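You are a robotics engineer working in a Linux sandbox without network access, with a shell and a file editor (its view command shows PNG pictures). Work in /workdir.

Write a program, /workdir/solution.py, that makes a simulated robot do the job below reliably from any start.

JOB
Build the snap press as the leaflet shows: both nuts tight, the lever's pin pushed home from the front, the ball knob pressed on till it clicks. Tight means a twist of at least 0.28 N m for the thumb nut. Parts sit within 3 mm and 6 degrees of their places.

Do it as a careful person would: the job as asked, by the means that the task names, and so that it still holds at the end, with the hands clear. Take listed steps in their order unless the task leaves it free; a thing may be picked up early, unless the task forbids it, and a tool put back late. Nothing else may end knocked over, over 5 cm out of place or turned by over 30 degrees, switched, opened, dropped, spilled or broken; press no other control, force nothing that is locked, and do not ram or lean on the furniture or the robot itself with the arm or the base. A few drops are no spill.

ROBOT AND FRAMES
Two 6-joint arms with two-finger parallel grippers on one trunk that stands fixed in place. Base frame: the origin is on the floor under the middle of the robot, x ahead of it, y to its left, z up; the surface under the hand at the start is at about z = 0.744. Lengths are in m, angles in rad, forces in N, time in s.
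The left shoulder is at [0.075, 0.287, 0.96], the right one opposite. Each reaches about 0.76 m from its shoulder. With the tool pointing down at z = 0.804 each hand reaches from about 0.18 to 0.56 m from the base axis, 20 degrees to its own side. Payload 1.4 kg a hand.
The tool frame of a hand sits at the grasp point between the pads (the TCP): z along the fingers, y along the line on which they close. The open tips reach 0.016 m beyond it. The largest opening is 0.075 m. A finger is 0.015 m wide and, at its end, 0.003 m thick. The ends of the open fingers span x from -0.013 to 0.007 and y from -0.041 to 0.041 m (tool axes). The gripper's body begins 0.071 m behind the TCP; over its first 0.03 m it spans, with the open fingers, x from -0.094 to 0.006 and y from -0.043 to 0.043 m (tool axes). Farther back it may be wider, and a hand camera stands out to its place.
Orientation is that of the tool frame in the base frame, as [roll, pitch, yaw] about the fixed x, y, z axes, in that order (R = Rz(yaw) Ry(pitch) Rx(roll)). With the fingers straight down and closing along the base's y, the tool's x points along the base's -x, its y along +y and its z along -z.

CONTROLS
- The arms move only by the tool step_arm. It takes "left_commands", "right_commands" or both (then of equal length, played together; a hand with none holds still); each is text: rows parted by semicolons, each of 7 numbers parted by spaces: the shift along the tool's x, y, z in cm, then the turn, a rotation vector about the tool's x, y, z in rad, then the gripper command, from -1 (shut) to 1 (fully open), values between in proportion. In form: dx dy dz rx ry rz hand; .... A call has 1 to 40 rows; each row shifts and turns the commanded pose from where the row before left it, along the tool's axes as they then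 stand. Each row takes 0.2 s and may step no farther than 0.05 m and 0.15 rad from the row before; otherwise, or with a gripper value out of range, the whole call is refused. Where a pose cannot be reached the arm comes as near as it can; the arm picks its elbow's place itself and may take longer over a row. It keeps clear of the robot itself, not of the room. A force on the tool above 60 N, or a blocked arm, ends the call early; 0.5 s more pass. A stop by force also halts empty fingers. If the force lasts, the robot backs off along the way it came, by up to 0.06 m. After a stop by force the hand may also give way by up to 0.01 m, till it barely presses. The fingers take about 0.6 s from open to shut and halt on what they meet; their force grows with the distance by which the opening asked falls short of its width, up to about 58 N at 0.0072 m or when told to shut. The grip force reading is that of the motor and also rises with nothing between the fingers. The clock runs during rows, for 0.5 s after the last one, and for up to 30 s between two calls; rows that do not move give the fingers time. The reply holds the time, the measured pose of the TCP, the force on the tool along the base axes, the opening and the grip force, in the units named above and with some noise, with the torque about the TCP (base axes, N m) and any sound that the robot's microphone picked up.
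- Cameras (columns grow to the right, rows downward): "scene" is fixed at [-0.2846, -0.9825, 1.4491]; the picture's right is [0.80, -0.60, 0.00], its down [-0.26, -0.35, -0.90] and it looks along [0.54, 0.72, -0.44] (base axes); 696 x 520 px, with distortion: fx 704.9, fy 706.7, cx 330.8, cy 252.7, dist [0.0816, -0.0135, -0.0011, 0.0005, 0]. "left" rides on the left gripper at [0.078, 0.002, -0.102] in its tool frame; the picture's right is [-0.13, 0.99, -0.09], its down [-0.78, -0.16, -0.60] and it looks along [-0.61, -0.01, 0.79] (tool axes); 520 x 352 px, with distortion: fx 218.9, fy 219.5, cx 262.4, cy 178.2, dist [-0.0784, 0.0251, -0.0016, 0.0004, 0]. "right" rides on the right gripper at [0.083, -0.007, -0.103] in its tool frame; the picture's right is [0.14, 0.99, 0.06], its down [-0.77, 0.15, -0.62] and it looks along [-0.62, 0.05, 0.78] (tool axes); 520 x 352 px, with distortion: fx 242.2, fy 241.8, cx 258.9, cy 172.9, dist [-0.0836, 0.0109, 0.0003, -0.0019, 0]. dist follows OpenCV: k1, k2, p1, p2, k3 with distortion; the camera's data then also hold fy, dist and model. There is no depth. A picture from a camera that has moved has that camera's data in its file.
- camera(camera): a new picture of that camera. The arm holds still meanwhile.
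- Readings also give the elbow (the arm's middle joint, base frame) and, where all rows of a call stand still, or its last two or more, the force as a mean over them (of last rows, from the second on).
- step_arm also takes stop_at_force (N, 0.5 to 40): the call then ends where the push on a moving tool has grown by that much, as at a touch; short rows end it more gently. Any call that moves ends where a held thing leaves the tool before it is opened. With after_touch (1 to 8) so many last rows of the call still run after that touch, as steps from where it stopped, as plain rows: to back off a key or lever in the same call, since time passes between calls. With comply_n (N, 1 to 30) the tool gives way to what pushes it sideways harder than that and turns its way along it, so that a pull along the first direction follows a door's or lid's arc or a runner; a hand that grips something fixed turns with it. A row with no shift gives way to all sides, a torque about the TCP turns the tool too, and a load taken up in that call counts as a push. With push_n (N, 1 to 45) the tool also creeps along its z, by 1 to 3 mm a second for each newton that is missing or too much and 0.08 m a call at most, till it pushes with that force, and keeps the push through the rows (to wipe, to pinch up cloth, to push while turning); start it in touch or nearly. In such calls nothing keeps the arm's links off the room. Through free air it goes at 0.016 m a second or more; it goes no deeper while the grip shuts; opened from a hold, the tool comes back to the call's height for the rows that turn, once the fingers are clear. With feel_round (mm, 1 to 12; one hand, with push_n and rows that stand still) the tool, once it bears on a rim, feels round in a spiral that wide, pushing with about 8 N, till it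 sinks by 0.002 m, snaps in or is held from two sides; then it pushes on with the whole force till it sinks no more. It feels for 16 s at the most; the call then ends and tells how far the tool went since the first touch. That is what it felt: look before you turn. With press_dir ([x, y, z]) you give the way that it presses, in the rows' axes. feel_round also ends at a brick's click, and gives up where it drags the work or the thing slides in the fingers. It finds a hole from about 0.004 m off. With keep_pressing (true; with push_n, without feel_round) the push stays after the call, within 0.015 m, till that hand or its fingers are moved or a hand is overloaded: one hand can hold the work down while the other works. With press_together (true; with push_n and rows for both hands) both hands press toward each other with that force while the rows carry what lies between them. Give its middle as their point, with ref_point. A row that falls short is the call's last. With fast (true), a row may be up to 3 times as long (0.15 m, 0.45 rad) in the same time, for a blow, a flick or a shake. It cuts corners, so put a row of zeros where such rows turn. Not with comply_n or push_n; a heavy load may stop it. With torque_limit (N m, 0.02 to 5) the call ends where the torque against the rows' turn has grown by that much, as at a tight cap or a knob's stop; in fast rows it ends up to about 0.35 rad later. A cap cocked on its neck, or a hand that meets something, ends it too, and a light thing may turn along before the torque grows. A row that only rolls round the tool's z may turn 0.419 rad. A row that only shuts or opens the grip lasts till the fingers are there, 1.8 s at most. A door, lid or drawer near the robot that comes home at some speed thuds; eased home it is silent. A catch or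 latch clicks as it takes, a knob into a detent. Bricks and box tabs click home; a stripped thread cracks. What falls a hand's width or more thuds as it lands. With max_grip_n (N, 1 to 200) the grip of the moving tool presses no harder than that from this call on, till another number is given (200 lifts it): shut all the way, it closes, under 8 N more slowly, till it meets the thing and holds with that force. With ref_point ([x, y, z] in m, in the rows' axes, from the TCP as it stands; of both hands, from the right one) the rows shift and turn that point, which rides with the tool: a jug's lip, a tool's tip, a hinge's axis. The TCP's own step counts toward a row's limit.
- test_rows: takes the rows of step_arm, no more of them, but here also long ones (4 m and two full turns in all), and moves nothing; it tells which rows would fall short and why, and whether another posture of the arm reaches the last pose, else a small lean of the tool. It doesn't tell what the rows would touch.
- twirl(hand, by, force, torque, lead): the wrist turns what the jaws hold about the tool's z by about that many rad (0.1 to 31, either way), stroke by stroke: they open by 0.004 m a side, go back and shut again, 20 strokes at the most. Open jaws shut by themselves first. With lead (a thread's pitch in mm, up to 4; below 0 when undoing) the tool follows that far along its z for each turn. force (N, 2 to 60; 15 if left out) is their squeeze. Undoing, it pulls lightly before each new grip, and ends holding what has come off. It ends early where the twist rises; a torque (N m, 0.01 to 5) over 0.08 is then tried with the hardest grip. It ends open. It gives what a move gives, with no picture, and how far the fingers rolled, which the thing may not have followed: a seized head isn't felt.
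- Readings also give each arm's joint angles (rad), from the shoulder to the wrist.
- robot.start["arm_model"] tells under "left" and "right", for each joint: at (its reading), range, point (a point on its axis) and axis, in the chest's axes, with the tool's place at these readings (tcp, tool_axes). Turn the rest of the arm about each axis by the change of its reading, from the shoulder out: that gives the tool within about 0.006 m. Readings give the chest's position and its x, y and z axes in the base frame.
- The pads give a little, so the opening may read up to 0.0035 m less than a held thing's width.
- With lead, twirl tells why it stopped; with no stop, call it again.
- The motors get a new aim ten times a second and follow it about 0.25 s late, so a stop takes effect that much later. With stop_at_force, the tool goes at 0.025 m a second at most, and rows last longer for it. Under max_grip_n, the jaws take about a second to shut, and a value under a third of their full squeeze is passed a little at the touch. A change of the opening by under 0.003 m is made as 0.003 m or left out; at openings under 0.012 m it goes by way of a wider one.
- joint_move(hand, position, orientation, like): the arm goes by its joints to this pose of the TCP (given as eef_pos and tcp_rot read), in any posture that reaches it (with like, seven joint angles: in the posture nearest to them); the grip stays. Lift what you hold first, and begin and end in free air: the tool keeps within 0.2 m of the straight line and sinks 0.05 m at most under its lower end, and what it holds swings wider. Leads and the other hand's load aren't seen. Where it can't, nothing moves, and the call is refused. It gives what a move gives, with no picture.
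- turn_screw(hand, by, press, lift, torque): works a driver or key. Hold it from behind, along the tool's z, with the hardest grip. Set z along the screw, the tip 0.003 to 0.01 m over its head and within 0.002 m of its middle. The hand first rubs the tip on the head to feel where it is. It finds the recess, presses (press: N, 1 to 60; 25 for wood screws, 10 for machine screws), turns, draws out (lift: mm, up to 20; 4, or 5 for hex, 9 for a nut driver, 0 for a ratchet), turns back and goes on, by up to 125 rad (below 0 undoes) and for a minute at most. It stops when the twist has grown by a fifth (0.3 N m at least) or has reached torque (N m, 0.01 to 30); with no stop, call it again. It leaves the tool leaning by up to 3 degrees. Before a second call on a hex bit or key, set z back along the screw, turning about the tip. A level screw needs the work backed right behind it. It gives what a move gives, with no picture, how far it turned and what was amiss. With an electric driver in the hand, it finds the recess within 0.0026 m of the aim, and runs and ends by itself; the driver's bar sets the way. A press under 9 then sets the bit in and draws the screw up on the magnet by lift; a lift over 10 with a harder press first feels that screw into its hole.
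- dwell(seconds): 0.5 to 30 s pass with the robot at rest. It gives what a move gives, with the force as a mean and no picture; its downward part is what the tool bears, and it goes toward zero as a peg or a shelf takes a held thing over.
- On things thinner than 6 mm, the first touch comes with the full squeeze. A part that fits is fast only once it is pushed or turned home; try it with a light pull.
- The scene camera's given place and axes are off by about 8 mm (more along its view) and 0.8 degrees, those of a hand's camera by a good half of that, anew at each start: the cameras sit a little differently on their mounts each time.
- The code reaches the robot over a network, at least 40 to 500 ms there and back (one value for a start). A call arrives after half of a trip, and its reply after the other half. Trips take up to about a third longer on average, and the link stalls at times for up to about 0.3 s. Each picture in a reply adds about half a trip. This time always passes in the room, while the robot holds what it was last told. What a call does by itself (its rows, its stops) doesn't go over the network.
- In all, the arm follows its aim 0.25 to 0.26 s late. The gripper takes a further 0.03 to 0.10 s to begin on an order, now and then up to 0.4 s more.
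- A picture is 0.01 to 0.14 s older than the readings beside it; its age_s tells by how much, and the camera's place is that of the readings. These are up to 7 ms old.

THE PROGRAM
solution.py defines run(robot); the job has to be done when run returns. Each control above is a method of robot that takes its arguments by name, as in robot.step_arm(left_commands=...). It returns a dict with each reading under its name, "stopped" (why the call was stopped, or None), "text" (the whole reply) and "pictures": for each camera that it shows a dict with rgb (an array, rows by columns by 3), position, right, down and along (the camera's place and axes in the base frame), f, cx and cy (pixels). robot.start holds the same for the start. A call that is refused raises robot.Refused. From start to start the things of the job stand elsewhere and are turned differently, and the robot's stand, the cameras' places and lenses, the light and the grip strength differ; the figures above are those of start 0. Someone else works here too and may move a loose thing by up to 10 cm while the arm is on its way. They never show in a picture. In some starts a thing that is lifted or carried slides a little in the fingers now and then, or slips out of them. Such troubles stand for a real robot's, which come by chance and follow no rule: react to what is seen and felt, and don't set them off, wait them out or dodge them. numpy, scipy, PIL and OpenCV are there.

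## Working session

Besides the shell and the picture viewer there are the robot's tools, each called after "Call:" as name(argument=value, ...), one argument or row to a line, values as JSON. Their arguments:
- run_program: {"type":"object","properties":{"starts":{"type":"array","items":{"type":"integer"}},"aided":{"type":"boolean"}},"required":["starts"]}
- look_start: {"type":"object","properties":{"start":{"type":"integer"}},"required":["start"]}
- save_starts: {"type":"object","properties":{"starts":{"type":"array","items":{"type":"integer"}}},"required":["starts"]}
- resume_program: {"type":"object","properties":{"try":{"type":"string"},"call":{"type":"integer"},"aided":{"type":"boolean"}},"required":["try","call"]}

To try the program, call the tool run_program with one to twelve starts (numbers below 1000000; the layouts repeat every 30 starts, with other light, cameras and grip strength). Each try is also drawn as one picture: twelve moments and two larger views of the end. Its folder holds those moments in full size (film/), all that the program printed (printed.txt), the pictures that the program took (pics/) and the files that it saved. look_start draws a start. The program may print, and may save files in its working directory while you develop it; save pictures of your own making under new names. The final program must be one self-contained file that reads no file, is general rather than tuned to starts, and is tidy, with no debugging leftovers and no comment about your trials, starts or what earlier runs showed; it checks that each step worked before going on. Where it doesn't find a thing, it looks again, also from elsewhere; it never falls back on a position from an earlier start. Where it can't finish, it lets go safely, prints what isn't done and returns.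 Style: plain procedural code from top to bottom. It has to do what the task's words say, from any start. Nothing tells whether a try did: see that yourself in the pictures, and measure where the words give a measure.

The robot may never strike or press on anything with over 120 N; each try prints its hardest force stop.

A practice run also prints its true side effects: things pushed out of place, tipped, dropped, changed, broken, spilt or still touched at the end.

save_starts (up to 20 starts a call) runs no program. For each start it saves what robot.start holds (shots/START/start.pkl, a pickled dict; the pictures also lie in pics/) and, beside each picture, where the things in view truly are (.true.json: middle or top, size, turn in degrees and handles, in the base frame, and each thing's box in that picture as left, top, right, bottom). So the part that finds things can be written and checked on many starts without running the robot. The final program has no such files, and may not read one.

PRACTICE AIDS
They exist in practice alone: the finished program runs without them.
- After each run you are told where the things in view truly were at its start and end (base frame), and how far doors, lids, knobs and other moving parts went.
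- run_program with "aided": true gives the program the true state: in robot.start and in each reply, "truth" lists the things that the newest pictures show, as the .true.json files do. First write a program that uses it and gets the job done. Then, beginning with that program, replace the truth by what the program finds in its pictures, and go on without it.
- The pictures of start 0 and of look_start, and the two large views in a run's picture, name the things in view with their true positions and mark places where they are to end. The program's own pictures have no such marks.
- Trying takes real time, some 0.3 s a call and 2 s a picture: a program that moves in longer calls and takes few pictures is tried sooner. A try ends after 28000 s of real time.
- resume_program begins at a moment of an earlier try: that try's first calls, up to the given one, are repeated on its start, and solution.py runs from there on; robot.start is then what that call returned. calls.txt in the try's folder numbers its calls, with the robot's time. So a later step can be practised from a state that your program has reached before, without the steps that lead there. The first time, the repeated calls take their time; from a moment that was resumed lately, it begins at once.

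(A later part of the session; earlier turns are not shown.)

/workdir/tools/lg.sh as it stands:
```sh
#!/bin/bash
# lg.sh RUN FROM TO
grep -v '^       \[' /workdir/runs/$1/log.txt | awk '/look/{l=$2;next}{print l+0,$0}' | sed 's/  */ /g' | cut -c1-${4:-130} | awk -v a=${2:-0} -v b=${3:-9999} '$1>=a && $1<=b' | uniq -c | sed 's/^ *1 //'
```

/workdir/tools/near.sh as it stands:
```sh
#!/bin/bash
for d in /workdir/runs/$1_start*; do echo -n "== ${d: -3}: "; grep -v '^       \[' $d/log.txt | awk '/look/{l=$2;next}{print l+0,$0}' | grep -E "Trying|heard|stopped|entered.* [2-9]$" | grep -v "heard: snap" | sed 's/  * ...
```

```bash
cd /workdir; sed -n 1,300p src/h_grasps.py
```

```text
# ---------------------------------------------------------------- grasps

PAD = 0.01
ROUND = turn(EZ, np.arange(0, 360, 15))
TWO_WAYS = turn(EZ, [0, 180])
# For each kind: the turns that leave it as it is, and its pinches as (point in mm, closing axis, width, cost).
PINCHES = {
    'die table': (TWO_WAYS, [((0, y, 10), EX, 52, abs(y) / 60) for y in (0, 14, -14, 28, -28)]
                  + [((x, 28.2, z), EY, 27.5, z / 16) for x, z in ((0, 10.5), (3.5, 12), (-3.5, 12))]),
    'lower die': (ROUND, [((0, 0, 9.5), EX, 22, 0), ((0, 0, 5), EX, 22, 0.5), ((0, 0, 12), EX, 22, 0.5), ((0, 0, -9), EX, 11.5, 1),
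                          ((0, 0, -1), EZ, 24, 3)]),
    'fence': (TWO_WAYS, [((0, y, 23), EX, 16, abs(y) / 60) for y in (0, 16, -16, 32, -32)]
              + [((0, y, 13.5), EZ, 27, 0.5) for y in (0, 25)]),
    'spring': (ROUND, [((0, 0, 36), EX, 20.4, 0), ((0, 0, 43), EX, 20.4, 0.3), ((0, 0, 12), EX, 20.4, 3), ((0, 0, 25), EZ, 50, 5)]),
    'guide bar': (TWO_WAYS, [((0, y, z), EX, 30, abs(y) / 60 + z / 30) for y in (0, 20, -20, 40, -40) for z in (4, 10)]
                  + [((0, y, 6), EZ, 12, 1) for y in (18, -18)]),
    'ram': (ROUND, [((0, 0, 42), EX, 12, 0), ((0, 0, 54), EX, 12, 0.3), ((0, 3, 36), EX, 12, 0.6), ((0, 0, 4), EX, 20, 3)]),
    'head': (pose()[None], [((0, y, z), EX, 30, abs(y + 5) / 60 + z / 60) for y in (-45, -25, -5, 15, 35) for z in (4, 10)]
             + [((0, -25, 46), EX, 24, 0.2)] + [((x, -25, 51), EY, 24, 0.2 + abs(x) / 20) for x in (0, 6, -6)]
             + [((0, y, 7), EZ, 14, 0.6) for y in (10, 30)]),
    'nut': (ROUND, [((0, 0, 10), EX, 28, 0), ((5, 0, 6.5), EZ, 13, 4)]),
    'lever': (turn(EY, [0, 180]), [((0, y, z), axis, width, abs(y - 62) / 80 + z / 10)
                                   for y in (45, 62, 80, 98) for z, axis, width in ((0, EX, 10), (5, EX, 10), (0, EZ, 18))]),
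    'pin': (ROUND, [((0, 0, 9.5), EX, 17.5, 0), ((0, 0, 12.5), EX, 17.5, 0.5), ((0, 0, -17), EX, 7.6, 2)]),
    'knob': (ROUND, [((0, 0, 11.5), EX, 33.2, 0), ((0, 0, 14), EX, 33.2, 0.4)]),
}
# For each part, in the leaflet's order: what it sits on, its place there, and the heights over
# that place (mm) at which it has to find an opening on its way down.
SEATS = {
    'die table': ('base', shift(z=17), (14,)),
    'lower die': ('base', shift(z=31), (13,)),
    'fence': ('base', shift(39, 0, 17), (18,)),
    'spring 1': ('base', shift(0, 70, 17), (110, 85)),
    'spring 2': ('base', shift(0, -70, 17), (110, 85)),
    'guide bar': ('base', shift(z=67), (60, 35)),
    'ram': ('guide bar', shift(z=12), (26,)),
    'head': ('base', shift(z=103.7), (37.3, 23.3)),
    'nut 1': ('base', shift(0, 70, 117.7), (10.3,)),
    'nut 2': ('base', shift(0, -70, 117.7), (10.3,)),
    'lever': ('head', pose(PIVOT), (20,)),
    'pin': ('head', pose(PIVOT) @ shift(x=-12) @ turn(EY, -90), (27,)),
    'knob': ('lever', shift(y=138) @ turn(EX, -90), (20,)),
}
ON_PEGS = {'lower die': 13, 'ram': 26, 'pin': 27, 'spring': 6, 'nut': 6}
NEVER_STAND = {'lower die': 68, 'ram': 94, 'pin': 90}
HINGE_HANDS = {'lever': 'left', 'pin': 'right'}
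COLLAR = np.array([0, 135.5, 0])
JAW_PLAY = 0.005
PASSING, DARING = 12, 7
SWIVELS = (0, 10, -10, 20, -20, 30, -30, 45, -45, 55, -55)
SKEWS = {'die table': (SWIVELS, (0,)), 'fence': (SWIVELS, (0, 14, -14, 26, -26))}


def fingers_clear(name, hand, tools, openings):
    """How far the open gripper keeps from a thing at these poses in its frame."""
    size = things[name]['size'] * MM
    centres, radii = gripper_beads(hand, openings)
    return (distance_to(things[name]['shape']['solids'], apply(tools, centres) / size) * size - radii).min(1)


def grasps_of(name, hand):
    """Tool poses in the thing's frame, with their widths and costs."""
    size = things[name]['size'] * MM
    symmetries, pinches = PINCHES[kind_of(name)]
    which, flip, tilt = grid(range(len(pinches)), (0,) if symmetries is ROUND else (0, 180), np.arange(0, 360, 7.5))
    points, axes, widths, costs = [np.array(column, float)[which] for column in zip(*pinches)]
    tools = pose(points * size, np.cross(EY, axes) * np.pi / 2) @ turn(EZ, flip) @ turn(EY, tilt) @ shift(z=-PAD)
    free = fingers_clear(name, hand, tools, widths * size + 2 * JAW_PLAY) > 0.001
    if name == 'lever':
        # The fingers must not shut on the collar, which is wider than the bar.
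        centres, radii = gripper_beads(hand, widths * size)
        free &= (widths > 16) | ((length(apply(tools, centres) - COLLAR * size) - radii).min(1) > 0.0125)
    return tools[free], widths[free] * size, costs[free]


def backed_off(tools, distance):
    upward = EZ - tools[..., :3, 1] * tools[..., 2, 1:2]
    return pose(distance * unit(0.5 * upward - tools[..., :3, 2])) @ tools


def rest_posture(hand, rid_of=None):
    """An arm that holds a part waits low over the middle of the table, or stays if the part is in its seat."""
    held = set(held_by(hand)) - {rid_of}
    if any(map(is_engaged, held)):
        return arms[hand]['joints']
    if held:
        return within_reach(joints_for(hand, frame_of('base') @ shift(-0.02, 0.25 * np.sign(FOOT[hand][1]), 0.15) @ pointing(0, 18)))
    return PARKED[hand]


def postures_meanwhile(hand, name):
    """Where an arm is while the other brings a part to its seat: at rest, or at the hinge with its other part."""
    for held in set(held_by(hand)) - {name}:
        return joints_wanted(hand, over_seat(held, np.outer((0, 0.03), EZ)))
    if name == 'lever' and hand == HINGE_HANDS['pin']:
        (costs,), (tools,) = costs_at('pin', hand, seat_of('pin')[None], np.zeros(3), *grasps_of('pin', hand)[:2], PARKED[OTHER[hand]][None])
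        return joints_wanted(hand, tools[[costs.argmin()]])
    return PARKED[hand][None]


def cost_of(name, hand, tools, openings, lifts, beside=None, slack=0):
    """How hard it is to reach tool poses with open fingers, and to raise the thing by lifts from there.
    The beads are larger than the arm; slack gives up some of that margin."""
    ease = np.minimum((0.3 - tools[:, 2, 2]) * 5, 1)
    beside = rest_posture(OTHER[hand], name)[None] if beside is None else beside
    stages = [tools, backed_off(tools, 0.035), pose(lifts) @ tools]
    possible = np.flatnonzero(ease > 0)
    for stage in stages:
        ease[possible] = np.minimum(ease[possible], room_to_move(joints_wanted(hand, stage[possible])) / 0.2 + slack / 2)
        possible = np.flatnonzero(ease > 0)
    for stage in stages:
        for part in np.array_split(possible, len(possible) // 1500 + 1) if len(possible) else ():
            gaps, radii = gaps_of(hand, joints_wanted(hand, stage[part]), openings[part], [name] + held_by(hand), beside)
            ease[part] = np.minimum(ease[part], (gaps / np.minimum(radii, 0.015)).min(1) + slack)
        possible = np.flatnonzero(ease > 0)
    facing = (tools[:, :2, 0] * unit(tools[:, :2, 3] - FOOT[hand][:2])).sum(1)
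    return np.where(ease > 0, 0.5 / np.maximum(ease, 0.01) - 0.5 + 0.6 * (1 + tools[:, 2, 2]) + 0.1 * (1 + facing), np.inf)


def repeat_costs(tools, failed):
    return sum(1.5 * ((np.abs(tools - tool) * (1, 1, 1, 10)).max((-2, -1)) < 0.3) for tool in failed)


def costs_at(name, hand, frames, rise, grasps, widths, beside=None, slack=0):
    """The cost of each grasp with the thing at each frame, and the tool poses that go with it."""
    tools = (frames[:, None] @ PINCHES[kind_of(name)][0])[:, None] @ grasps[:, None]
    openings = np.broadcast_to(widths[:, None] + 2 * JAW_PLAY, tools.shape[:3])
    costs = cost_of(name, hand, tools.reshape(-1, 4, 4), openings.ravel(), rise, beside, slack).reshape(tools.shape[:3])
    costs += repeat_costs(tools, things[name]['tried'])
    return costs.min(2), np.take_along_axis(tools, costs.argmin(2)[..., None, None, None], 2)[:, :, 0]


def seat_of(name):
    return placed(*SEATS[name][:2])


def leading_end(name):
    return scaled(shift(z=things[name]['shape']['low'][2]), things[name]['size'])


def offset_of(name):
    """How far the leading end of a part is from its place, in the seat's axes."""
    return (inverse(seat_of(name) @ leading_end(name)) @ frame_of(name) @ leading_end(name))[:3, 3]


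def is_engaged(name):
    """Whether a part has entered the opening that leads to its seat."""
    offset = offset_of(name)
    return length(offset[:2]) < 0.008 and -0.01 < offset[2] < SEATS[name][2][0] * MM and frame_of(name)[:3, 2] @ seat_of(name)[:3, 2] > 0.95


def costs_at_seat(name, hand, grasps, widths, slack):
    seat, rise = seat_of(name), (SEATS[name][2][0] + (20 if name == 'pin' else 10)) * MM
    costs, tools = costs_at(name, hand, seat[None], seat[:3, 2] * rise, grasps, widths, postures_meanwhile(OTHER[hand], name), slack)
    return costs[0] + (0 if HINGE_HANDS.get(name, hand) == hand else np.inf), tools[0]


def slack_for(name):
    """Next to none, unless even the best grasp is cramped at the seat."""
    lowest = min(costs_at_seat(name, hand, *grasps_of(name, hand)[:2], 0)[0].min() for hand in HANDS)
    return min(lowest / 12, 0.25)


def lift_for(name):
    return EZ * (ON_PEGS.get(kind_of(name), 0) + 15) * MM * (not is_engaged(name))


def resting_places(name):
    """Frames in which the thing could be set down on a free part of the table."""
    kind, thing = kind_of(name), things[name]
    count = len(PINCHES[kind][0])
    x, y = grid(np.arange(-0.14, 0.15, 0.02), np.arange(-0.46, 0.45, 0.02))
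    x, y = x + RANDOM.uniform(-0.01, 0.01, len(x)), y + RANDOM.uniform(-0.01, 0.01, len(x))
    up, yaws = frame_of(name)[2, :3], turn(EZ, np.arange(0, 360, 30))
    if kind in NEVER_STAND:
        stances = list(yaws @ turn(EX, NEVER_STAND[kind]))
    else:
        stances = list(yaws[:12 if kind == 'lever' else -(-12 // count)])
        stances += list(yaws @ turn(EY, -90 * np.sign(up[0]))) * bool(abs(up[0]) > 0.8 and count < 3)
    places = []
    for rest in np.array(stances) @ pose(-thing['shape']['middle'] * MM):
        frames = frame_of('base') @ shift(x, y, -thing_beads(name, rest)[0][:, 2].min()) @ rest
        centres, radii = thing_beads(name, frames)
        room = np.minimum(gaps_to_room(centres, radii, [name], floor=False), apply(inverse(frame_of('base')), centres)[..., 0] - TABLE_FRONT).min(1)
        reach = np.sort([length(frames[:, :2, 3] - at[:2]) for at in FOOT.values()], 0)
        merit = np.where(room > 0.012, 8 * room - np.abs(reach[0] - 0.38) - 0.5 * np.abs(reach[1] - 0.38), -1)
        places += list(frames[best_apart(merit, np.c_[x, y] / 0.06, 8 if len(stances) == 1 else 3)])
    return np.array(places).reshape(-1, 4, 4)


def onward_costs(name, regrasp, aside=False):
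    """For each hand its grasps, their widths and what it costs to reach the seat with them; also
    resting places and what it costs to reach the seat from these."""
    options, places = {}, resting_places(name) if regrasp else np.zeros((0, 4, 4))
    for hand in HANDS:
        grasps, widths, costs = grasps_of(name, hand)
        if set(held_by(hand)) <= {name}:
            at_seat = costs_at_seat(name, hand, grasps, widths, things[name]['slack'])[0]
            options[hand] = dict(grasps=grasps, widths=widths, own=costs, onward=2 * (costs + at_seat))
    from_place = np.full(len(places), np.inf)
    if len(places):
        sunk = shift(z=-0.0025 * (name == 'lever')) @ places
        at_place = {hand: costs_at(name, hand, sunk, 0.02 * EZ, option['grasps'], option['widths'])[0] for hand, option in options.items()}
        for toll in (0, 0, np.inf if aside else 0):
            from_place = np.min([(at_place[hand] + option['onward']).min(1) for hand, option in options.items()], 0)
            from_place += np.clip(things[name]['rests'] + 1, 2, 8)
            for hand, option in options.items():
                option['onward'] = np.minimum(option['onward'] + toll, option['own'] + (at_place[hand] + from_place[:, None]).min(0))
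    return options, places, from_place


def first_hold(name, hand, option, darings=(0,), swivels=(0,), leans=(0,)):
    """A hand's best hold on a thing where it lies. Fingers that come askew turn the thing into line as they shut;
    daring ones open less and reach less deep."""
    frame, symmetries = frame_of(name), PINCHES[kind_of(name)][0]
    which, turned, daring, swivel, lean = grid(range(len(option['grasps'])), range(len(symmetries)), darings, swivels, leans)
    grasps, widths, skew = symmetries[turned] @ option['grasps'][which], option['widths'][which], np.hypot(swivel, lean) * DEG
    tools = frame @ grasps @ shift(z=PAD)
    turns = (np.outer(swivel, EZ) + lean[:, None] * np.cross(tools[:, :3, 1], EZ)) * DEG
    tools = nudged(tools, np.c_[0 * turns, turns]) @ shift(z=-PAD)
    openings = np.minimum((widths + 2 * JAW_PLAY - 0.006 * daring + 0.02 * np.sin(skew)) / np.cos(skew), OPEN)
    deeper = shift(z=widths / 2 * np.tan(np.abs(lean) * DEG) - 0.0035 * daring)
    tools, grasps = tools @ deeper, grasps @ deeper
    costs = cost_of(name, hand, tools, openings, lift_for(name)) + option['onward'][which] + 6 * skew + DARING * daring
    costs += repeat_costs(tools, things[name]['missed'])
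    # The more often a thing had to be set down again, the more the choice is left to chance.
    for best in np.argsort(costs - np.clip(0.3 * (things[name]['rests'] - 2), 0, 1) * RANDOM.gumbel(size=len(costs))):
        entry = inverse(frame) @ tools[best]
        swung = gaps_to_room(*thing_beads(name, np.array([frame, tools[best] @ inverse(grasps[best])])), [name], floor=False).min(1)
        if not skew[best] or np.isinf(costs[best]) or fingers_clear(name, hand, entry, openings[best]) > 0.0015 and swung[1] > min(swung[0], 0.002):
            return dict(cost=costs[best], hand=hand, grasp=grasps[best], width=widths[best], entry=entry, opening=openings[best])


def choose_grasp(name, aside=False):
    """The hold that best begins a thing's way to its seat; aside, that way leads by a resting place."""
    for regrasp in (aside, True):
        options = onward_costs(name, regrasp, aside)[0]
        options, variants = (with_passing(name, options), [(0, 1), *SKEWS.get(name, ())]) if regrasp else (options, ())
        hold = min((first_hold(name, hand, option, *variants) for hand, option in options.items()), key=lambda hold: hold['cost'])
        if hold['cost'] < 3 or regrasp:
            return hold


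def fingers_apart(hand, grasps, openings, other_grasp, other_opening):
    """How far a gripper keeps, in each of these grasps, from the other gripper on the same thing."""
    (centres, radii), ((others,), _) = gripper_beads(hand, openings), gripper_beads(OTHER[hand], other_opening)
    gaps = (cdist(apply(grasps, centres).reshape(-1, 3), apply(other_grasp, others)) - radii).min(1)
    return (gaps.reshape(len(grasps), -1) - radii).min(1)


def with_passing(name, options):
    """The options if the part may also be passed to the other hand in the air, which needs room for a good grasp."""
    passed = {}
    for hand, option in options.items():
        taker = options.get(OTHER[hand])
        rest, good = np.full(len(option['own']), 14 if taker else 6), np.flatnonzero(taker['onward'] < 14) if taker else []
        for k in RANDOM.choice(good, 50) if len(good) else ():
            grasp = RANDOM.choice(PINCHES[kind_of(name)][0]) @ taker['grasps'][k]
            apart = fingers_apart(hand, option['grasps'], option['widths'] + JAW_PLAY, grasp, taker['widths'][k] + 3 * JAW_PLAY)
            rest = np.minimum(rest, taker['onward'][k] + 0.03 / np.clip(apart, 0.001, 0.015) - 2)
        passed[hand] = dict(option, onward=np.minimum(option['onward'], PASSING + option['own'] + rest))
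    return passed


def meeting(name, limit):
    """The posture in which a held part is best offered to the other hand, and that hand's hold on it."""
    giver, held, count = things[name]['hand'], things[name]['frame'], 40000
    taker, symmetries = OTHER[giver], PINCHES[kind_of(name)][0]
    option = with_passing(name, onward_costs(name, True)[0])[taker]
    which, turned = grid(range(len(option['grasps'])), range(len(symmetries)))
    grasps, widths = symmetries[turned] @ option['grasps'][which], option['widths'][which]
    apart = fingers_apart(taker, grasps, widths + 3 * JAW_PLAY, inverse(held), arms[giver]['width'] + JAW_PLAY)
    costs = np.where(apart > 0.002, option['onward'][which] + 0.02 / np.clip(apart, 0.002, 0.015), 1000)
    picks = RANDOM.choice(np.argsort(costs)[:max((costs < 1000).sum(), 1)], count)
    given = pose(RANDOM.uniform((0.28, -0.1, 0.95), (0.46, 0.1, 1.15), (count, 3)))
    given = given @ pointing(*RANDOM.uniform((-120, 0, -110), (120, 105, 110), (count, 3)).T)
    taken = given @ held @ grasps[picks]
    offers, takes = [joints_wanted(hand, np.stack([tools, backed_off(tools, 0.035)], 1)) for hand, tools in ((giver, given), (taker, taken))]
    room = np.minimum(room_to_move(offers), room_to_move(takes)).min(1)
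    costs = np.where(room > 0.05, costs[picks] + 0.3 / np.clip(room, 0.05, 0.4), 1000)
    for k in np.argsort(costs)[:min((costs < limit).sum(), 400)]:
        hold = dict(hand=taker, grasp=grasps[picks[k]], entry=grasps[picks[k]], width=widths[picks[k]], opening=widths[picks[k]] + 3 * JAW_PLAY)
        gaps, sizes = gaps_of(taker, takes[k], hold['opening'], [name], offers[k])
        if (gaps > 0.5 * sizes - 0.003).all() and gaps_to_room(*arm_beads(giver, offers[k], arms[giver]['width'])).min() > 0.02:
            print('meeting', name, giver, costs[k].round(1), option['onward'][which][picks[k]].round(1), (apart[picks[k]] * 1000).round(1), room[k].round(2))
            return offers[k, 0], hold
    return None, None
```

```bash
cd /workdir; for f in runs/0[456]*_start*/log.txt; do grep -A1 -H "pick die table .* skew [1-9]" $f | grep -v "^--"; done | sed 's/runs\///; s/\/log.txt//' | cut -c1-120
```

```text
041_start30:pick die table left 7.3 skew 10
041_start30-   look 43 l he72 le67 di69
041_start64:pick die table left 10.8 skew 55
041_start64-   look 75 l di69
041_start64:pick die table left 13.6 skew 55
041_start64-   look 128 l gu78 le50 di74
041_start64:pick die table left 17.6 skew 55
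041_start64-   look 156 l gu74 le57 di70
041_start64:pick die table left 11.4 skew 55
041_start64-   look 180 l gu76 le56 di65
043_start72:pick die table left 6.8 skew 20
043_start72-   look 23 l he70 di72
045_start77:pick die table left 6.8 skew 10
045_start77-   look 29 l di76
045_start77:pick die table left 6.5 skew 10
045_start77-   look 47 l di77
045_start77:pick die table left 6.5 skew 10
045_start77-   look 73 l di74
045_start77:pick die table left 6.2 skew 10
045_start77-   look 93 l di79
051_start102:pick die table left 6.6 skew 20
051_start102-   look 23 l he65 di75
051_start102:pick die table left 8.0 skew 20
051_start102-   look 41 l he62 di72
052_start107:pick die table left 5.8 skew 10
052_start107-   look 30 l di66
056_start132:pick die table left 6.1 skew 20
056_start132-   look 23 l di73
057_start162:pick die table left 7.2 skew 20
057_start162-   look 23 l di75
066_start184:pick die table left 17.8 skew 55
066_start184-   look 71 l di71
066_start184:pick die table left 26.0 skew 55
066_start184-   look 138 l gu78 le67 di69
066_start192:pick die table left 6.3 skew 10
066_start192-   look 23 l he65 di65
066_start192:pick die table left 8.0 skew 10
066_start192-   look 48 l di69
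066_start192:pick die table left 7.8 skew 20
066_start192-   look 67 l he63 di67
066_start192:pick die table left 7.4 skew 20
066_start192-   look 88 l he67 di69
066_start192:pick die table left 6.5 skew 20
066_start192-   look 108 l he61 di65
```

```bash
cd /workdir; for f in runs/0[456]*_start*/log.txt; do grep -v "^   look" $f | grep -A2 "pick die table .* skew [1-9]" | grep -v "^--" | sed "s|^|$(basename $(dirname $f)) |"; done | cut -c1-120
```

```text
041_start30 pick die table left 7.3 skew 10
041_start30 grip die table left w 26.1 25.4 s 0.949 [0.1 0.2 1.6]
041_start30 carry die table inf
041_start64 pick die table left 10.8 skew 55
041_start64 grip die table left w 26.5 54.8 s 0.963 [-0.9  0.1 -0.7]
041_start64 Trying again: the fingers missed the die table
041_start64 pick die table left 13.6 skew 55
041_start64 grip die table left w 26.5 54.5 s 0.963 [0.1 0.9 0.8]
041_start64 Trying again: the fingers missed the die table
041_start64 pick die table left 17.6 skew 55
041_start64 grip die table left w 26.5 58.1 s 0.965 [-0.5  0.2  0. ]
041_start64 Trying again: the fingers missed the die table
041_start64 pick die table left 11.4 skew 55
041_start64 grip die table left w 26.5 54.5 s 0.964 [-0.5  3.7 -3. ]
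041_start64 Trying again: the fingers missed the die table
043_start72 pick die table left 6.8 skew 20
043_start72 grip die table left w 51.7 51.5 s 0.994 [-0.3 -0.8 -0.6]
043_start72 carry die table inf
045_start77 pick die table left 6.8 skew 10
045_start77 grip die table left w 50.6 53.5 s 0.972 [-0.8 -0.2 -1.5]
045_start77 Trying again: the fingers missed the die table
045_start77 pick die table left 6.5 skew 10
045_start77 grip die table left w 50.5 54.3 s 0.972 [-1.8  1.9 -2.3]
045_start77 Trying again: the fingers missed the die table
045_start77 pick die table left 6.5 skew 10
045_start77 grip die table left w 50.6 53.7 s 0.973 [-0.6 -0.5 -1.3]
045_start77 Trying again: the fingers missed the die table
045_start77 pick die table left 6.2 skew 10
045_start77 Trying again: the die table is not where it was
045_start77 find_near die table [0.31 0.32 0.28 0.27 0.28 0.08] [0.667 0.327 0.74 ] [0.032 0.007 0.999]
051_start102 pick die table left 6.6 skew 20
051_start102 grip die table left w 51.6 59.0 s 0.992 [-1.8 -0.  -1. ]
051_start102 Trying again: the fingers missed the die table
051_start102 pick die table left 8.0 skew 20
051_start102 grip die table left w 51.6 59.5 s 0.991 [-1.7 -0.2 -1.7]
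051_start102 Trying again: the fingers missed the die table
052_start107 pick die table left 5.8 skew 10
052_start107 grip die table left w 50.5 51.1 s 0.971 [ 0.4  1.1 -1.2]
052_start107 carry die table inf 0.07
056_start132 pick die table left 6.1 skew 20
056_start132 grip die table left w 51.3 51.0 s 0.988 [-1.4 -1.4 -1.7]
056_start132 carry die table inf 0.06
057_start162 pick die table left 7.2 skew 20
057_start162 grip die table left w 51.5 51.0 s 0.991 [-1.  -1.5 -1.1]
057_start162 carry die table inf 0.13
066_start184 pick die table left 17.8 skew 55
066_start184 grip die table left w 26.4 0.0 s 0.961 [-5.9 -0.2 -7.3]
066_start184 Trying again: the fingers missed the die table
066_start184 pick die table left 26.0 skew 55
066_start184 grip die table left w 26.5 62.8 s 0.964 [ 1.9 -1.3  0.9]
066_start184 Trying again: the fingers missed the die table
066_start192 pick die table left 6.3 skew 10
066_start192 grip die table left w 51.4 55.4 s 0.989 [-0.3  0.5  0.2]
066_start192 Trying again: the fingers missed the die table
066_start192 pick die table left 8.0 skew 10
066_start192 grip die table left w 51.5 55.4 s 0.990 [-0.4 -0.8 -0.1]
066_start192 Trying again: the fingers missed the die table
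066_start192 pick die table left 7.8 skew 20
066_start192 grip die table left w 51.5 60.9 s 0.990 [-1.1 -0.4 -0.3]
066_start192 Trying again: the fingers missed the die table
066_start192 pick die table left 7.4 skew 20
066_start192 grip die table left w 51.5 59.7 s 0.991 [-1.7 -0.3 -1. ]
066_start192 Trying again: the fingers missed the die table
066_start192 pick die table left 6.5 skew 20
066_start192 grip die table left w 51.5 60.0 s 0.991 [-0.5 -0.3 -0.9]
066_start192 Trying again: the fingers missed the die table
```

```bash
cd /workdir; sed -n 1,37p src/j_handling.py; sed -n 100,175p src/j_handling.py; grep -n "def set_jaws" -A22 src/f_motion.py
```

```text
# ---------------------------------------------------------------- taking and setting down

LEVER_PLAY = doubt_of(0, 0, 1.5, 1.5)
DRAWN_BY = {'die table': [(0, 0, 10)], 'fence': [(0, 28, 27), (0, -28, 27)]}


def widest_opening(hand, tool, least):
    """How far the fingers can open at a pose without coming close to anything."""
    openings = np.minimum(least + np.arange(0, 0.017, 0.002), OPEN)
    gaps = np.hstack([gaps_of(hand, np.tile(joints_wanted(hand, backed_off(tool, distance)), (len(openings), 1)), openings)[0]
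                      for distance in (0, 0.02, 0.035)])
    return openings[(gaps > np.minimum(gaps[0], 0.008) - 0.0005).all(1).cumprod().sum() - 1]


def close_in(hand, tool, tolerance):
    """Glides to a pose, and again while the fingers stand to one side of it."""
    for _ in range(4):
        glide(hand, tool, 0.005)
        if abs((tool - arms[hand]['tool'])[:3, 3] @ tool[:3, 1]) < tolerance:
            break


def settle(hand, tool):
    """Glides to a pose, and again while the tool stands off it in any direction."""
    for _ in range(3):
        if length((tool - arms[hand]['tool'])[:3, 3]) > 0.002:
            glide(hand, tool, 0.003)


def first_view(hand, tool):
    """A posture some way behind a grasp in which the arm keeps clear of the room."""
    shifts = RANDOM.normal(size=(60, 3)) * np.linspace(0, 0.03, 60)[:, None]
    views = within_reach(joints_wanted(hand, pose(shifts) @ backed_off(tool, 0.09)))
    gaps = gaps_of(hand, views, arms[hand]['opening'])[0].min(1)
    return views[np.argmax(np.minimum(gaps, 0.016) - 0.1 * length(shifts))]


def watch(name, hands):
    """Looks how a held thing sits in the fingers and by the press."""
    thing, held = things[name], things[name]['frame']
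    if name == 'knob':
        loosen('lever', LEVER_PLAY)
    shots = [look(hand, built()) for hand in hands]
    loosen(name, doubt_of(0.05, 0.05, 0.1, 0.1))
    follow_slide(name, sorted(shots, key=lambda shot: shot['hand'] != thing['hand']))
    if name == 'pin':
        # These views tell where the end of its head is, but not how it is turned.
        thing['frame'] = pose((thing['frame'] - held)[:3] @ (0, 0, 0.013, 1)) @ held
    if abs(difference(thing['frame'], held)[4]) > 10 * DEG:
        raise Trouble('the %s has turned in the fingers' % name)
    if not is_engaged(name) and turn_if_reversed(name, shots):
        raise Trouble('the %s lies the other way round' % name)


def shaft_evidence(shot, frame):
    """How straight the stripes of light and shade run along the pin's shaft, if the pin has this frame; 0 where it does not show."""
    size, head = things['pin']['size'], things['pin']['shape']['solids'][:1]
    pixels, shown = sightings(shot, apply(frame, np.outer(np.arange(-25, -2), EZ) * size * MM), all_bodies(['pin']) + [(head, frame, size)])
    course, radius = pixels[-1] - pixels[0], 0.0045 / length((frame - shot['camera'])[:3, 3]) * shot['f'] + 1
    span = length(course) * shown.mean()
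    if span < 5:
        return 0
    across = np.outer(np.arange(-radius, radius, 0.5), unit(course)[::-1] * (1, -1))
    slopes = np.diff(sample(shot['image'], pixels[shown, None] + across, cv2.INTER_CUBIC)[..., 0])
    return ((slopes.mean(0) ** 2).sum() / ((slopes ** 2).mean(0).sum() + 10) - 0.35) * min(span / 15, 1)


def has_turned(pin):
    """Shows the pin from the side to the other hand's camera, before several backgrounds, to see whether it has turned."""
    hand, held, angles = things[pin]['hand'], things[pin]['frame'], np.r_[0, np.arange(11, 136), -np.arange(11, 136)]
    middle, rises = pose(held[:3] @ (0, 0, 0.007, 1)), np.linspace(0, 0.024, 9)
    holds, evidence = middle @ turn(EY, angles) @ inverse(middle) @ held, 0.65 * (angles == 0) - np.abs(angles) / 200
    views = within_reach(joints_wanted(hand, shift(z=rises / 2) @ backed_off(arms[hand]['tool'], rises[:, None])))
    farthest = np.cumprod(gaps_to_room(*arm_beads(hand, views[1:], arms[hand]['width'])).min(1) > 0.0065).sum()
    for view in views[[farthest, farthest // 2, 0]]:
        arrive(hand, view)
        shot = look(OTHER[hand], built())
        evidence += [shaft_evidence(shot, frame) for frame in arms[hand]['tool'] @ holds]
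    print('shaft', angles[evidence.argmax()], evidence[0].round(2), evidence[1:].max().round(2), angles[1 + evidence[1:].argmax()])
    things[pin]['frame'] = holds[evidence.argmax()]
    return evidence.argmax() > 0


def pick_up(name, hold):
    hand = hold['hand']
    print('pick', name, hand, round(hold['cost'], 1), 'skew %.0f' % (length(difference(hold['entry'], hold['grasp'])[3:]) / DEG))
    if np.isinf(hold['cost']):
        raise Trouble('no grasp reaches the ' + name)
    approach(name, hand, hold['entry'], hold['opening'])
    lift, things[name]['handled'] = lift_for(name), True
    grip(name, hold)
    glide(hand, pose(lift) @ arms[hand]['tool'], 0.005, np.zeros(6))
    watch(name, [hand])


def let_go(name, hands):
    """Opens the hand and draws it back; gives what the hands see then."""
    hand = things[name]['hand']
    believe(name, frame_of(name), things[name]['size'], slopes_of(name), doubt_of(1, 1, 1.5, 1.5))
    glide(hand, arms[hand]['tool'], load=np.zeros(6))
    withdraw(hand, arms[hand]['width'] + 2 * JAW_PLAY)
    return [look(hand, [other for other in present() if other != name]) for hand in hands]


def put_down(name, frame):
    hand = things[name]['hand']
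    park(OTHER[hand])
    go(hand, joints_wanted(hand, tool_for(name, shift(z=0.02) @ frame)))
    watch(name, [hand])
    for height in (0.008, -0.003):
        glide(hand, tool_for(name, shift(z=height) @ frame), 0.004, np.zeros(6))
    shots = let_go(name, [hand])
    things[name]['rests'] += 1
103:def set_jaws(hand, opening):
104-    arms[hand]['opening'] = min(opening, OPEN)
105-    command(hand, [arms[hand]['aim']] * 3)
106-
107-
```

```bash
cd /workdir; sed -n 175,330p src/j_handling.py; cat src/m_job.py
```

```text
    things[name]['rests'] += 1
    believe(name, frame, things[name]['size'], slopes_of('base', frame[:3, 3]), doubt_of(3, 0.5, 1, 3))
    confirm(name, shots)


def tool_for(name, frame):
    return frame @ inverse(things[name]['frame'])


def lowered_as_held(name, places):
    """For a part that cannot be stood up as it is held: the frame in which it comes nearest to the table at one of these places."""
    hand, opening = things[name]['hand'], arms[things[name]['hand']]['width'] + 2 * JAW_PLAY
    which, yaws, pitches = grid(range(len(places)), (-60, -30, 0, 30, 60), (0, 20, 40))
    tools = pointing(yaws, pitches)
    part, (centres, radii) = thing_beads(name, tools @ things[name]['frame'])[0], gripper_beads(hand, opening)
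    lowest = np.minimum(part[..., 2].min(1), (apply(tools, centres)[..., 2] - 2 * np.minimum(radii, 0.015)).min(1) - 0.002)
    spots = thing_beads(name, places[which])[0].mean(1) - part.mean(1)
    tools = shift(*spots.T[:2], table_height() - lowest) @ tools
    costs = cost_of(name, hand, tools, np.full(len(tools), opening), 0.02 * EZ) + 50 * (part[..., 2].mean(1) - lowest)
    costs -= 100 * gaps_to_room(*thing_beads(name, tools @ things[name]['frame']), [name], floor=False).min(1)
    if np.isinf(costs).all():
        raise Trouble('there is no room for the ' + name)
    return tools[costs.argmin()] @ things[name]['frame']


def set_aside(name, limit=np.inf):
    """Sets a held part down where it is best taken up again, unless that costs more than a limit."""
    hand, held, choices = things[name]['hand'], things[name]['frame'], [(1000, None)]
    if is_engaged(name):
        draw_back(name)
    for enough in (4, 5, 7, 10, 30):
        _, places, onward = onward_costs(name, True)
        # If the fingertips meet the table first, the part is let go just above it.
        for height, toll in ((0, 0), (0.003, 1)):
            costs, tools = costs_at(name, hand, shift(z=height) @ places, 0.02 * EZ, inverse(held)[None], np.array([arms[hand]['width']]))
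            choices += zip(costs[:, 0] + toll + np.minimum(onward, 100), shift(z=-height) @ tools[:, 0] @ held)
        cost, frame = min(choices, key=lambda choice: choice[0])
        if cost < enough:
            break
    print('aside', name, round(cost, 1))
    if cost < limit:
        put_down(name, lowered_as_held(name, places) if frame is None else frame)
    return cost < limit


def empty_hands(keep):
    for name in reversed(SEATS):
        if things[name]['hand'] and name not in keep:
            set_aside(name)


def hand_over(name, limit):
    """Passes a held part to the other hand, if they can meet and it costs less than a limit."""
    giver = things[name]['hand']
    empty_hands([name])
    offer, hold = meeting(name, min(limit, 1000))
    if hold:
        park(hold['hand'])
        go(giver, offer)
        watch(name, [giver])
        approach(name, hold['hand'], hold['entry'], hold['opening'])
        grip(name, hold)
        withdraw(giver, arms[giver]['width'] + 2 * JAW_PLAY)
        watch(name, [hold['hand'], giver])
    return bool(hold)


def ready_for_seat(name, good):
    """Whether the held thing can reach its seat; if not, it is set down or handed over for a better grasp."""
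    hand, grasp = things[name]['hand'], inverse(things[name]['frame'])
    (cost,), (tool,) = costs_at_seat(name, hand, grasp[None], np.array([arms[hand]['width']]), 1.6 * things[name]['slack'])
    print('carry', name, round(cost, 1), round(things[name]['slack'], 2))
    if cost > good and (set_aside(name, min(2 * cost, PASSING + 2 * good))
                        or 2 * cost > PASSING and (hand_over(name, 2 * cost - PASSING / 2) or set_aside(name, 2 * cost))):
        return False
    things[name]['frame'] = inverse(tool) @ seat_of(name)
    return True


def draw_near(name):
    """Draws a part that no grasp reaches towards the robot, with the shut fingertips in one of its holes."""
    frame, count = frame_of(name), 4000
    hand = min(HANDS, key=lambda hand: length(frame[:3, 3] - FOOT[hand]))
    outward = unit((frame[:3, 3] - FOOT[hand]) * (1, 1, 0))
    yaws, pitches, rolls, swerves, spans = RANDOM.uniform((-50, 15, -100, -70, 0.02), (50, 70, 100, 70, 0.08), (count, 5)).T
    holes = apply(frame, np.array(DRAWN_BY[name]) * things[name]['size'] * MM)
    tools = pointing(np.arctan2(outward[1], outward[0]) / DEG + yaws, pitches, rolls)
    tools = pose(RANDOM.choice(holes, count)) @ tools @ shift(-0.005 * np.cos(rolls * DEG), 0, -0.016)
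    pulls = apply(turn(EZ, swerves), -outward[None])[:, 0] * spans[:, None]
    costs = cost_of(name, hand, tools, np.zeros(count), pulls) + np.abs(rolls) / 100 + 40 * pulls @ outward
    costs[np.abs(pulls @ frame[:3, 0]) > (0.25 if name == 'fence' else 1) * spans] = np.inf
    room = [gaps_to_room(*thing_beads(name, pose(pulls * part) @ frame), [name], floor=False).min(1) for part in (0, 0.5, 1)]
    costs[np.minimum(*room[1:]) < np.minimum(room[0], 0.012)] = np.inf
    best = costs.argmin()
    print('draw', name, round(costs[best], 1), np.round([yaws[best], pitches[best], rolls[best]]), (pulls[best] * 1000).round())
    if np.isfinite(costs[best]):
        approach(name, hand, inverse(frame) @ shift(z=0.006) @ tools[best], 0)
        start = frame_of(name) @ inverse(frame) @ tools[best]
        for part in (0, 0.5, 1):
            glide(hand, pose(part * pulls[best]) @ start, 0.004, torques_for(hand, start[:3, 3], -2.5 * EZ))
        glide(hand, shift(z=0.03) @ arms[hand]['tool'], 0.006, np.zeros(6))
        things[name].update(frame=pose(pulls[best]) @ frame, lost=True)


def gap_between(name, frames, other):
    (centres, radii), size = thing_beads(name, frames), things[other]['size'] * MM
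    return (distance_to(things[other]['shape']['solids'], apply(inverse(frame_of(other)), centres) / size) * size - radii).min()


def move_away(name):
    hold = hold_for(name, aside=True)
    if hold['cost'] < 30:
        pick_up(name, hold)
        set_aside(name)


def uncover(name):
    """Moves the head, which is large enough to hide a part, so that the part is next sought where the head lay."""
    if 'head' in present() and not things['head']['built']:
        things[name]['frame'] = frame_of('head')
        move_away('head')


def clear_around(name, margin):
    """Sets aside the parts that lie on the base, or nearer than a margin to the way by which a part is lifted."""
    for other in SEATS:
        if other != name and other in present() and not things[other]['built'] and not things[other]['hand'] and not is_engaged(other):
            lifted = shift(z=np.arange(4, 21, 4) * MM) @ frame_of(name)
            on_base = gap_between(other, shift(z=-0.005) @ frame_of(other), 'base') < -0.0015
            if on_base or gap_between(name, lifted, other) < margin and kind_of(other) not in ON_PEGS:
                move_away(other)


def hold_for(name, aside=False):
    """Finds a good hold on a part; failing that, looks closer, makes room round the part and draws it nearer."""
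    for remedy in range(6):
        if remedy == 2:
            empty_hands([])
        if things[name]['lost'] or remedy == 1:
            seek(name)
        if things[name]['lost']:
            empty_hands([])
            uncover(name)
            raise Trouble('the %s is not to be seen' % name)
        if not aside and not is_engaged(name):
            clear_around(name, 0.04 if remedy == 2 else -0.001)
        hold = choose_grasp(name, aside)
        far = name in DRAWN_BY and min(length(frame_of(name)[:2, 3] - at[:2]) for at in FOOT.values()) > 0.54
        if hold['cost'] < (30 if remedy > 3 or remedy and not far else 8):
            break
        if 2 <= remedy < 5 and far:
            draw_near(name)
    return hold


def take(name):
# ---------------------------------------------------------------- the job


def set_in(name):
    take(name)
    hands = insert(name)
    sink(name, 0, 8)
    move_part(name, offset_of(name) - 0.002 * EZ, force=-2 * EZ)
    watch(name, hands)
    if np.max(np.abs(offset_of(name) + 0.002 * EZ) - (0.004, 0.004, 0.006)) > 0 and len(things[name]['tried']) % 3:
        draw_back(name)
        raise Trouble('the %s does not go home' % name)
    find_in_seat(name, let_go(name, hands))


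def screw_on(name):
    if things[name]['hand'] or things[name]['lost'] or not is_engaged(name):
        take(name)
        hand, grasp = things[name]['hand'], inverse(things[name]['frame'])
        costs = np.convolve(np.minimum(stroke_costs(name, hand, grasp, arms[hand]['width']), 50), (1, 2, 4, 4, 3, 3, 3, 1, 1)[::-1], 'valid')
        things[name]['frame'] = inverse(STROKE[costs.argmin() + 2] @ grasp)
        if not find_in_seat(name, let_go(name, insert(name))):
            raise Trouble('the %s is not to be seen on its stud' % name)
    tighten(name)


def bed_down(lever, hands):
    """Pushes the lever onto the floor of the clevis and against its end wall, where the holes are in line."""
    for push in (1.5, 3, 5):
        move_part(lever, (0, 0.005, 0.012), force=np.zeros(3))
        move_part(lever, (0, 0.005, -0.001), force=-push * EZ)
        sink(lever, 0.001, 4)
        move_part(lever, (0, -0.003, -0.001), force=(0, -push - 0.5, -1))
        watch(lever, hands)
        print('   place', rel(lever).round(1))
        if (np.abs(offset_of(lever)) < (0.004, 0.004, 0.003)).all():
            return
    draw_back(lever)
    raise Trouble('the lever does not go home')


def is_guided(pin):
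    """Whether the pin keeps its place while it is nudged to every side."""
    depth = offset_of(pin) * EZ
    places = [move_part(pin, depth, force=2 * push)[:2] for push in (EX, -EX, EY, -EY, np.zeros(3))]
    print('   guided', (np.ptp(places, axis=0) * 1000).round(1))
    return np.ptp(places, axis=0).max() < 0.009


def hinge(lever, pin):
    """One hand holds the lever in the clevis while the other pushes the pin home."""
    if not (length(offset_of(lever) / (2, 1, 1)) < 0.0065 and is_engaged(pin) and offset_of(pin)[2] < 0.015):
        if is_engaged(pin):
            take(pin)
            draw_back(pin)
        take(lever)
        bed_down(lever, HANDS if is_engaged(lever) and things[pin]['hand'] else insert(lever))
        take(pin)
        if not things[lever]['hand']:
            raise Trouble('the lever had to be set aside for the pin')
        insert(pin)
    take(pin)
    for most in (28, 34):
        press_in(pin, -0.01, most)
        move_part(pin, offset_of(pin) * EZ, force=np.zeros(3))
        if not is_guided(pin):
            draw_back(pin)
            raise Trouble('the pin is beside its hole')
        watch(pin, HANDS)
        print('   pressed', rel(pin).round(1))
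        if offset_of(pin)[2] > 0.015 or not is_engaged(pin):
            raise Trouble('the pin does not pass the lever')
        if offset_of(pin)[2] < 0.0012:
            break
    shots = sum((let_go(name, [things[name]['hand']]) for name in (pin, lever) if things[name]['hand']), [])
    # The pin may have slid back in the fingers; only a view from above tells how deep it sits.
    further = shots.copy()
    look_at(pin, thing_beads(pin, seat_of(pin))[0], 0.12, further, 0.9)
    find_in_seat(pin, further[-1:])
    find_in_seat(lever, shots)


def bore_evidence(shot, frames):
    """How much a picture speaks for each frame of the knob, by a dark spot where its bore would be; 0 where it does not show."""
    seen_as = inverse(shot['camera']) @ frames
    points = apply(seen_as, np.vstack([radius * spokes(0, EZ) for radius in (0.003, 0.007)]))
    pixels = points[..., :2] / points[..., 2:] * shot['f'] + CANVAS / 2
    bore, rim = np.split(np.log(np.maximum(sample(shot['rgb'], pixels)[..., 0], 0) + 5), 2, 1)
    hidden = depth_behind(shot['camera'][:3, 3], frames[:, :3, 3], shot['grippers'], 3) > 0
    facing = (unit(seen_as[:, :3, 3]) * seen_as[:, :3, 2]).sum(1) > 0.35
    return (np.percentile(rim, 25, 1) - np.percentile(bore, 75, 1) - 0.15) * (facing & ~hidden & sample(shot['valid'], pixels).all(1))


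def find_bore(name):
    """Shows a knob that may have rolled to the other hand's camera, till its bore is seen."""
    hand, thing = things[name]['hand'], things[name]
    turns = scaled(shift(z=13.8) @ pose(rotvec=Rotation.random(6000, 0).as_rotvec()) @ shift(z=-13.8), thing['size'])
    evidence = bore_evidence(look(hand), frame_of(name) @ turns)
    for roll in (90, -90, 0, 60, -60):
        if evidence.max() > 0.2:
            break
        park(OTHER[hand])
        go(hand, joints_for(hand, shift(0.42, 0, 1.04) @ pointing(-50 * np.sign(FOOT[hand][1]), 85, roll)))
        if face(OTHER[hand], (frame_of(name) @ turns[np.argsort(-evidence)[:600]] @ shift(z=-0.003))[:, :3, 3], 0.13):
            evidence += bore_evidence(look(OTHER[hand]), frame_of(name) @ turns)
    print('bore', evidence.max().round(2), np.round(np.arccos(turns[evidence.argmax(), 2, 2]) / DEG), (evidence == 0).mean().round(2))
    thing['frame'] = thing['frame'] @ turns[(evidence + 0.03 * turns[:, 2, 2]).argmax()]
    loosen(name, doubt_of(1, 1, 4, 4))


def knob_swing():
    return (inverse(seat_of('lever')) @ frame_of('knob'))[0, 3]


def press_on(name):
    """Presses the knob on till it clicks, and leaves the lever in the middle of its sideways play."""
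    if things[name]['handled'] and not is_engaged(name):
        if not things[name]['hand']:
            pick_up(name, hold_for(name))
        find_bore(name)
    take(name)
    hand, hands = things[name]['hand'], insert(name)
    clicked = press_in(name, -0.012, 44) and things[name]['fast']
    move_part(name, offset_of(name) * EZ, force=np.zeros(3))
    if not clicked:
        draw_back(name)
        raise Trouble('the knob does not click')
    aim = arms[hand]['tool']
    for _ in range(6):
        watch(name, hands)
        print('   swing %.1f' % (knob_swing() * 1000))
        if abs(knob_swing()) < 0.001:
            break
        aim = seat_of('lever') @ turn(EZ, np.clip(0.25 * knob_swing() / MM, -1, 1)) @ inverse(seat_of('lever')) @ aim
        glide(hand, aim, 0.004, np.zeros(6))
    loosen('lever', LEVER_PLAY)
    find_in_seat(name, let_go(name, hands))


def is_done(name):
    thing = things[name]
    seated = not thing['lost'] and not thing['hand'] and is_engaged(name) and offset_of(name)[2] < (0.0025 if kind_of(name) == 'nut' else 0.002)
    return seated and (thing['fast'] or kind_of(name) not in ('nut', 'knob')) and (name != 'knob' or abs(knob_swing()) < 0.0025)


def carry_out(step, *names):
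    """Repeats a step, now and then with a fresh grasp, till its parts are seen in their seats."""
    for attempt in range(14):
        try:
            empty_hands(names)
            for name in names:
                if attempt % 4 == 3 and things[name]['hand'] and not is_engaged(name):
                    set_aside(name, 30)
            for other in SEATS:
                if things[other]['lost']:
                    seek(other)
            if all(map(is_done, names)):
                for name in names:
                    print('DONE', name, rel(name).round(1))
                    believe_on(name, *SEATS[name][:2], doubt_of(0.3, 0.3, 2, 2) if name == 'lever' else doubt_of(0.3, 0.3, 0.3, 0.3))
                    things[name]['built'] = True
                return
            step(*names)
        except Trouble as trouble:
            print('Trying again:', trouble)
    raise Trouble('the %s cannot be fitted' % names[-1])


def stand_clear(hand):
    for _ in range(3):
        try:
            for name in held_by(hand):
                if is_engaged(name):
                    let_go(name, [])
                else:
                    set_aside(name)
            park(hand)
            return
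        except (Trouble, state['robot'].Refused) as trouble:
            print('The %s hand is not clear yet: %s' % (hand, trouble))


STEPS = [(set_in, name) for name in list(SEATS)[:8]] + [(screw_on, 'nut 1'), (screw_on, 'nut 2'), (hinge, 'lever', 'pin'), (press_on, 'knob')]


def run(robot):
    begin(robot)
    try:
        survey()
        for step in STEPS:
            carry_out(*step)
        print('The press is built.')
    except (Trouble, robot.Refused) as trouble:
        print('Stopped:', trouble)
        print('Not fitted:', ', '.join(name for name in SEATS if not things.get(name, {}).get('built')))
    if 'base' in things:
        stand_clear('right')
        stand_clear('left')
```

```bash
cd /workdir; for f in runs/*_start*/log.txt; do grep -v "^   look" $f | grep -A2 "pick die table .* skew [3-9][0-9]" | grep -v "^--" | sed "s|^|$(basename $(dirname $f)) |"; done | cut -c1-120 | head -40; bash tools/lg.sh 066_start184 136 230 | grep -v "confirm\|find_near" | head -30
```

```text
041_start64 pick die table left 10.8 skew 55
041_start64 grip die table left w 26.5 54.8 s 0.963 [-0.9  0.1 -0.7]
041_start64 Trying again: the fingers missed the die table
041_start64 pick die table left 13.6 skew 55
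041_start64 grip die table left w 26.5 54.5 s 0.963 [0.1 0.9 0.8]
041_start64 Trying again: the fingers missed the die table
041_start64 pick die table left 17.6 skew 55
041_start64 grip die table left w 26.5 58.1 s 0.965 [-0.5  0.2  0. ]
041_start64 Trying again: the fingers missed the die table
041_start64 pick die table left 11.4 skew 55
041_start64 grip die table left w 26.5 54.5 s 0.964 [-0.5  3.7 -3. ]
041_start64 Trying again: the fingers missed the die table
066_start184 pick die table left 17.8 skew 55
066_start184 grip die table left w 26.4 0.0 s 0.961 [-5.9 -0.2 -7.3]
066_start184 Trying again: the fingers missed the die table
066_start184 pick die table left 26.0 skew 55
066_start184 grip die table left w 26.5 62.8 s 0.964 [ 1.9 -1.3  0.9]
066_start184 Trying again: the fingers missed the die table
136 pick die table left 26.0 skew 55
145 grip die table left w 26.5 62.8 s 0.964 [ 1.9 -1.3 0.9]
145 Trying again: the fingers missed the die table
165 pick die table left 11.9 skew 0
173 grip die table left w 50.2 49.0 s 0.965 [-0.3 -1.1 0.8]
177 carry die table 4.0 0.1
177 aside die table 4.2
185 pick die table right 2.0 skew 0
194 grip die table right w 50.0 49.2 s 0.961 [-1.2 -1.1 -0.8]
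198 carry die table 1.1 0.1
207 entered die table 1
227 DONE die table [-0.1 -0.1 0.4 0.1 -0.9 -0.3]
227 CHECKPOINT 227 1 lower die t=431
227 pick lower die right 0.3 skew 0
```

```bash
cd /workdir; cat tools/driver.py; cat tools/resume.sh; cat tools/ed.py
```

```text
import sys; sys.path.insert(0,'/workdir/tools')
from hx import *
def run(robot):
    begin(Rob(robot)); work(None,99)
#!/bin/bash
# resume.sh RUN CALL FROM TO : writes a dev solution.py that goes on from a checkpoint with STEPS[FROM:TO]
cat > /workdir/solution.py <<F
import sys; sys.path.insert(0,'/workdir/tools')
from hx import *
def run(robot):
    restore(robot,'$1',$2); work($3,$4)
F
import glob
def sub(a,b,count=1):
    hits=[f for f in sorted(glob.glob('/workdir/src/*.py')) if a in open(f).read()]
    n=sum(open(f).read().count(a) for f in hits)
    if n!=count: print('!! %d matches: %s'%(n,a[:70])); return
    for f in hits: s=open(f).read(); open(f,'w').write(s.replace(a,b))
def func(text):
    """replaces the top-level function of the same name"""
    import re
    text=text.strip('\n')+'\n\n\n'; name=re.match(r'def (\w+)',text).group(1)
    for f in sorted(glob.glob('/workdir/src/*.py')):
        s=open(f).read(); m=re.search(r'^def %s\(.*?(?=^\S|\Z)'%name,s,re.S|re.M)
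        if m: open(f,'w').write(s[:m.start()]+text+s[m.end():]); return
    print('!! no function',name)
```

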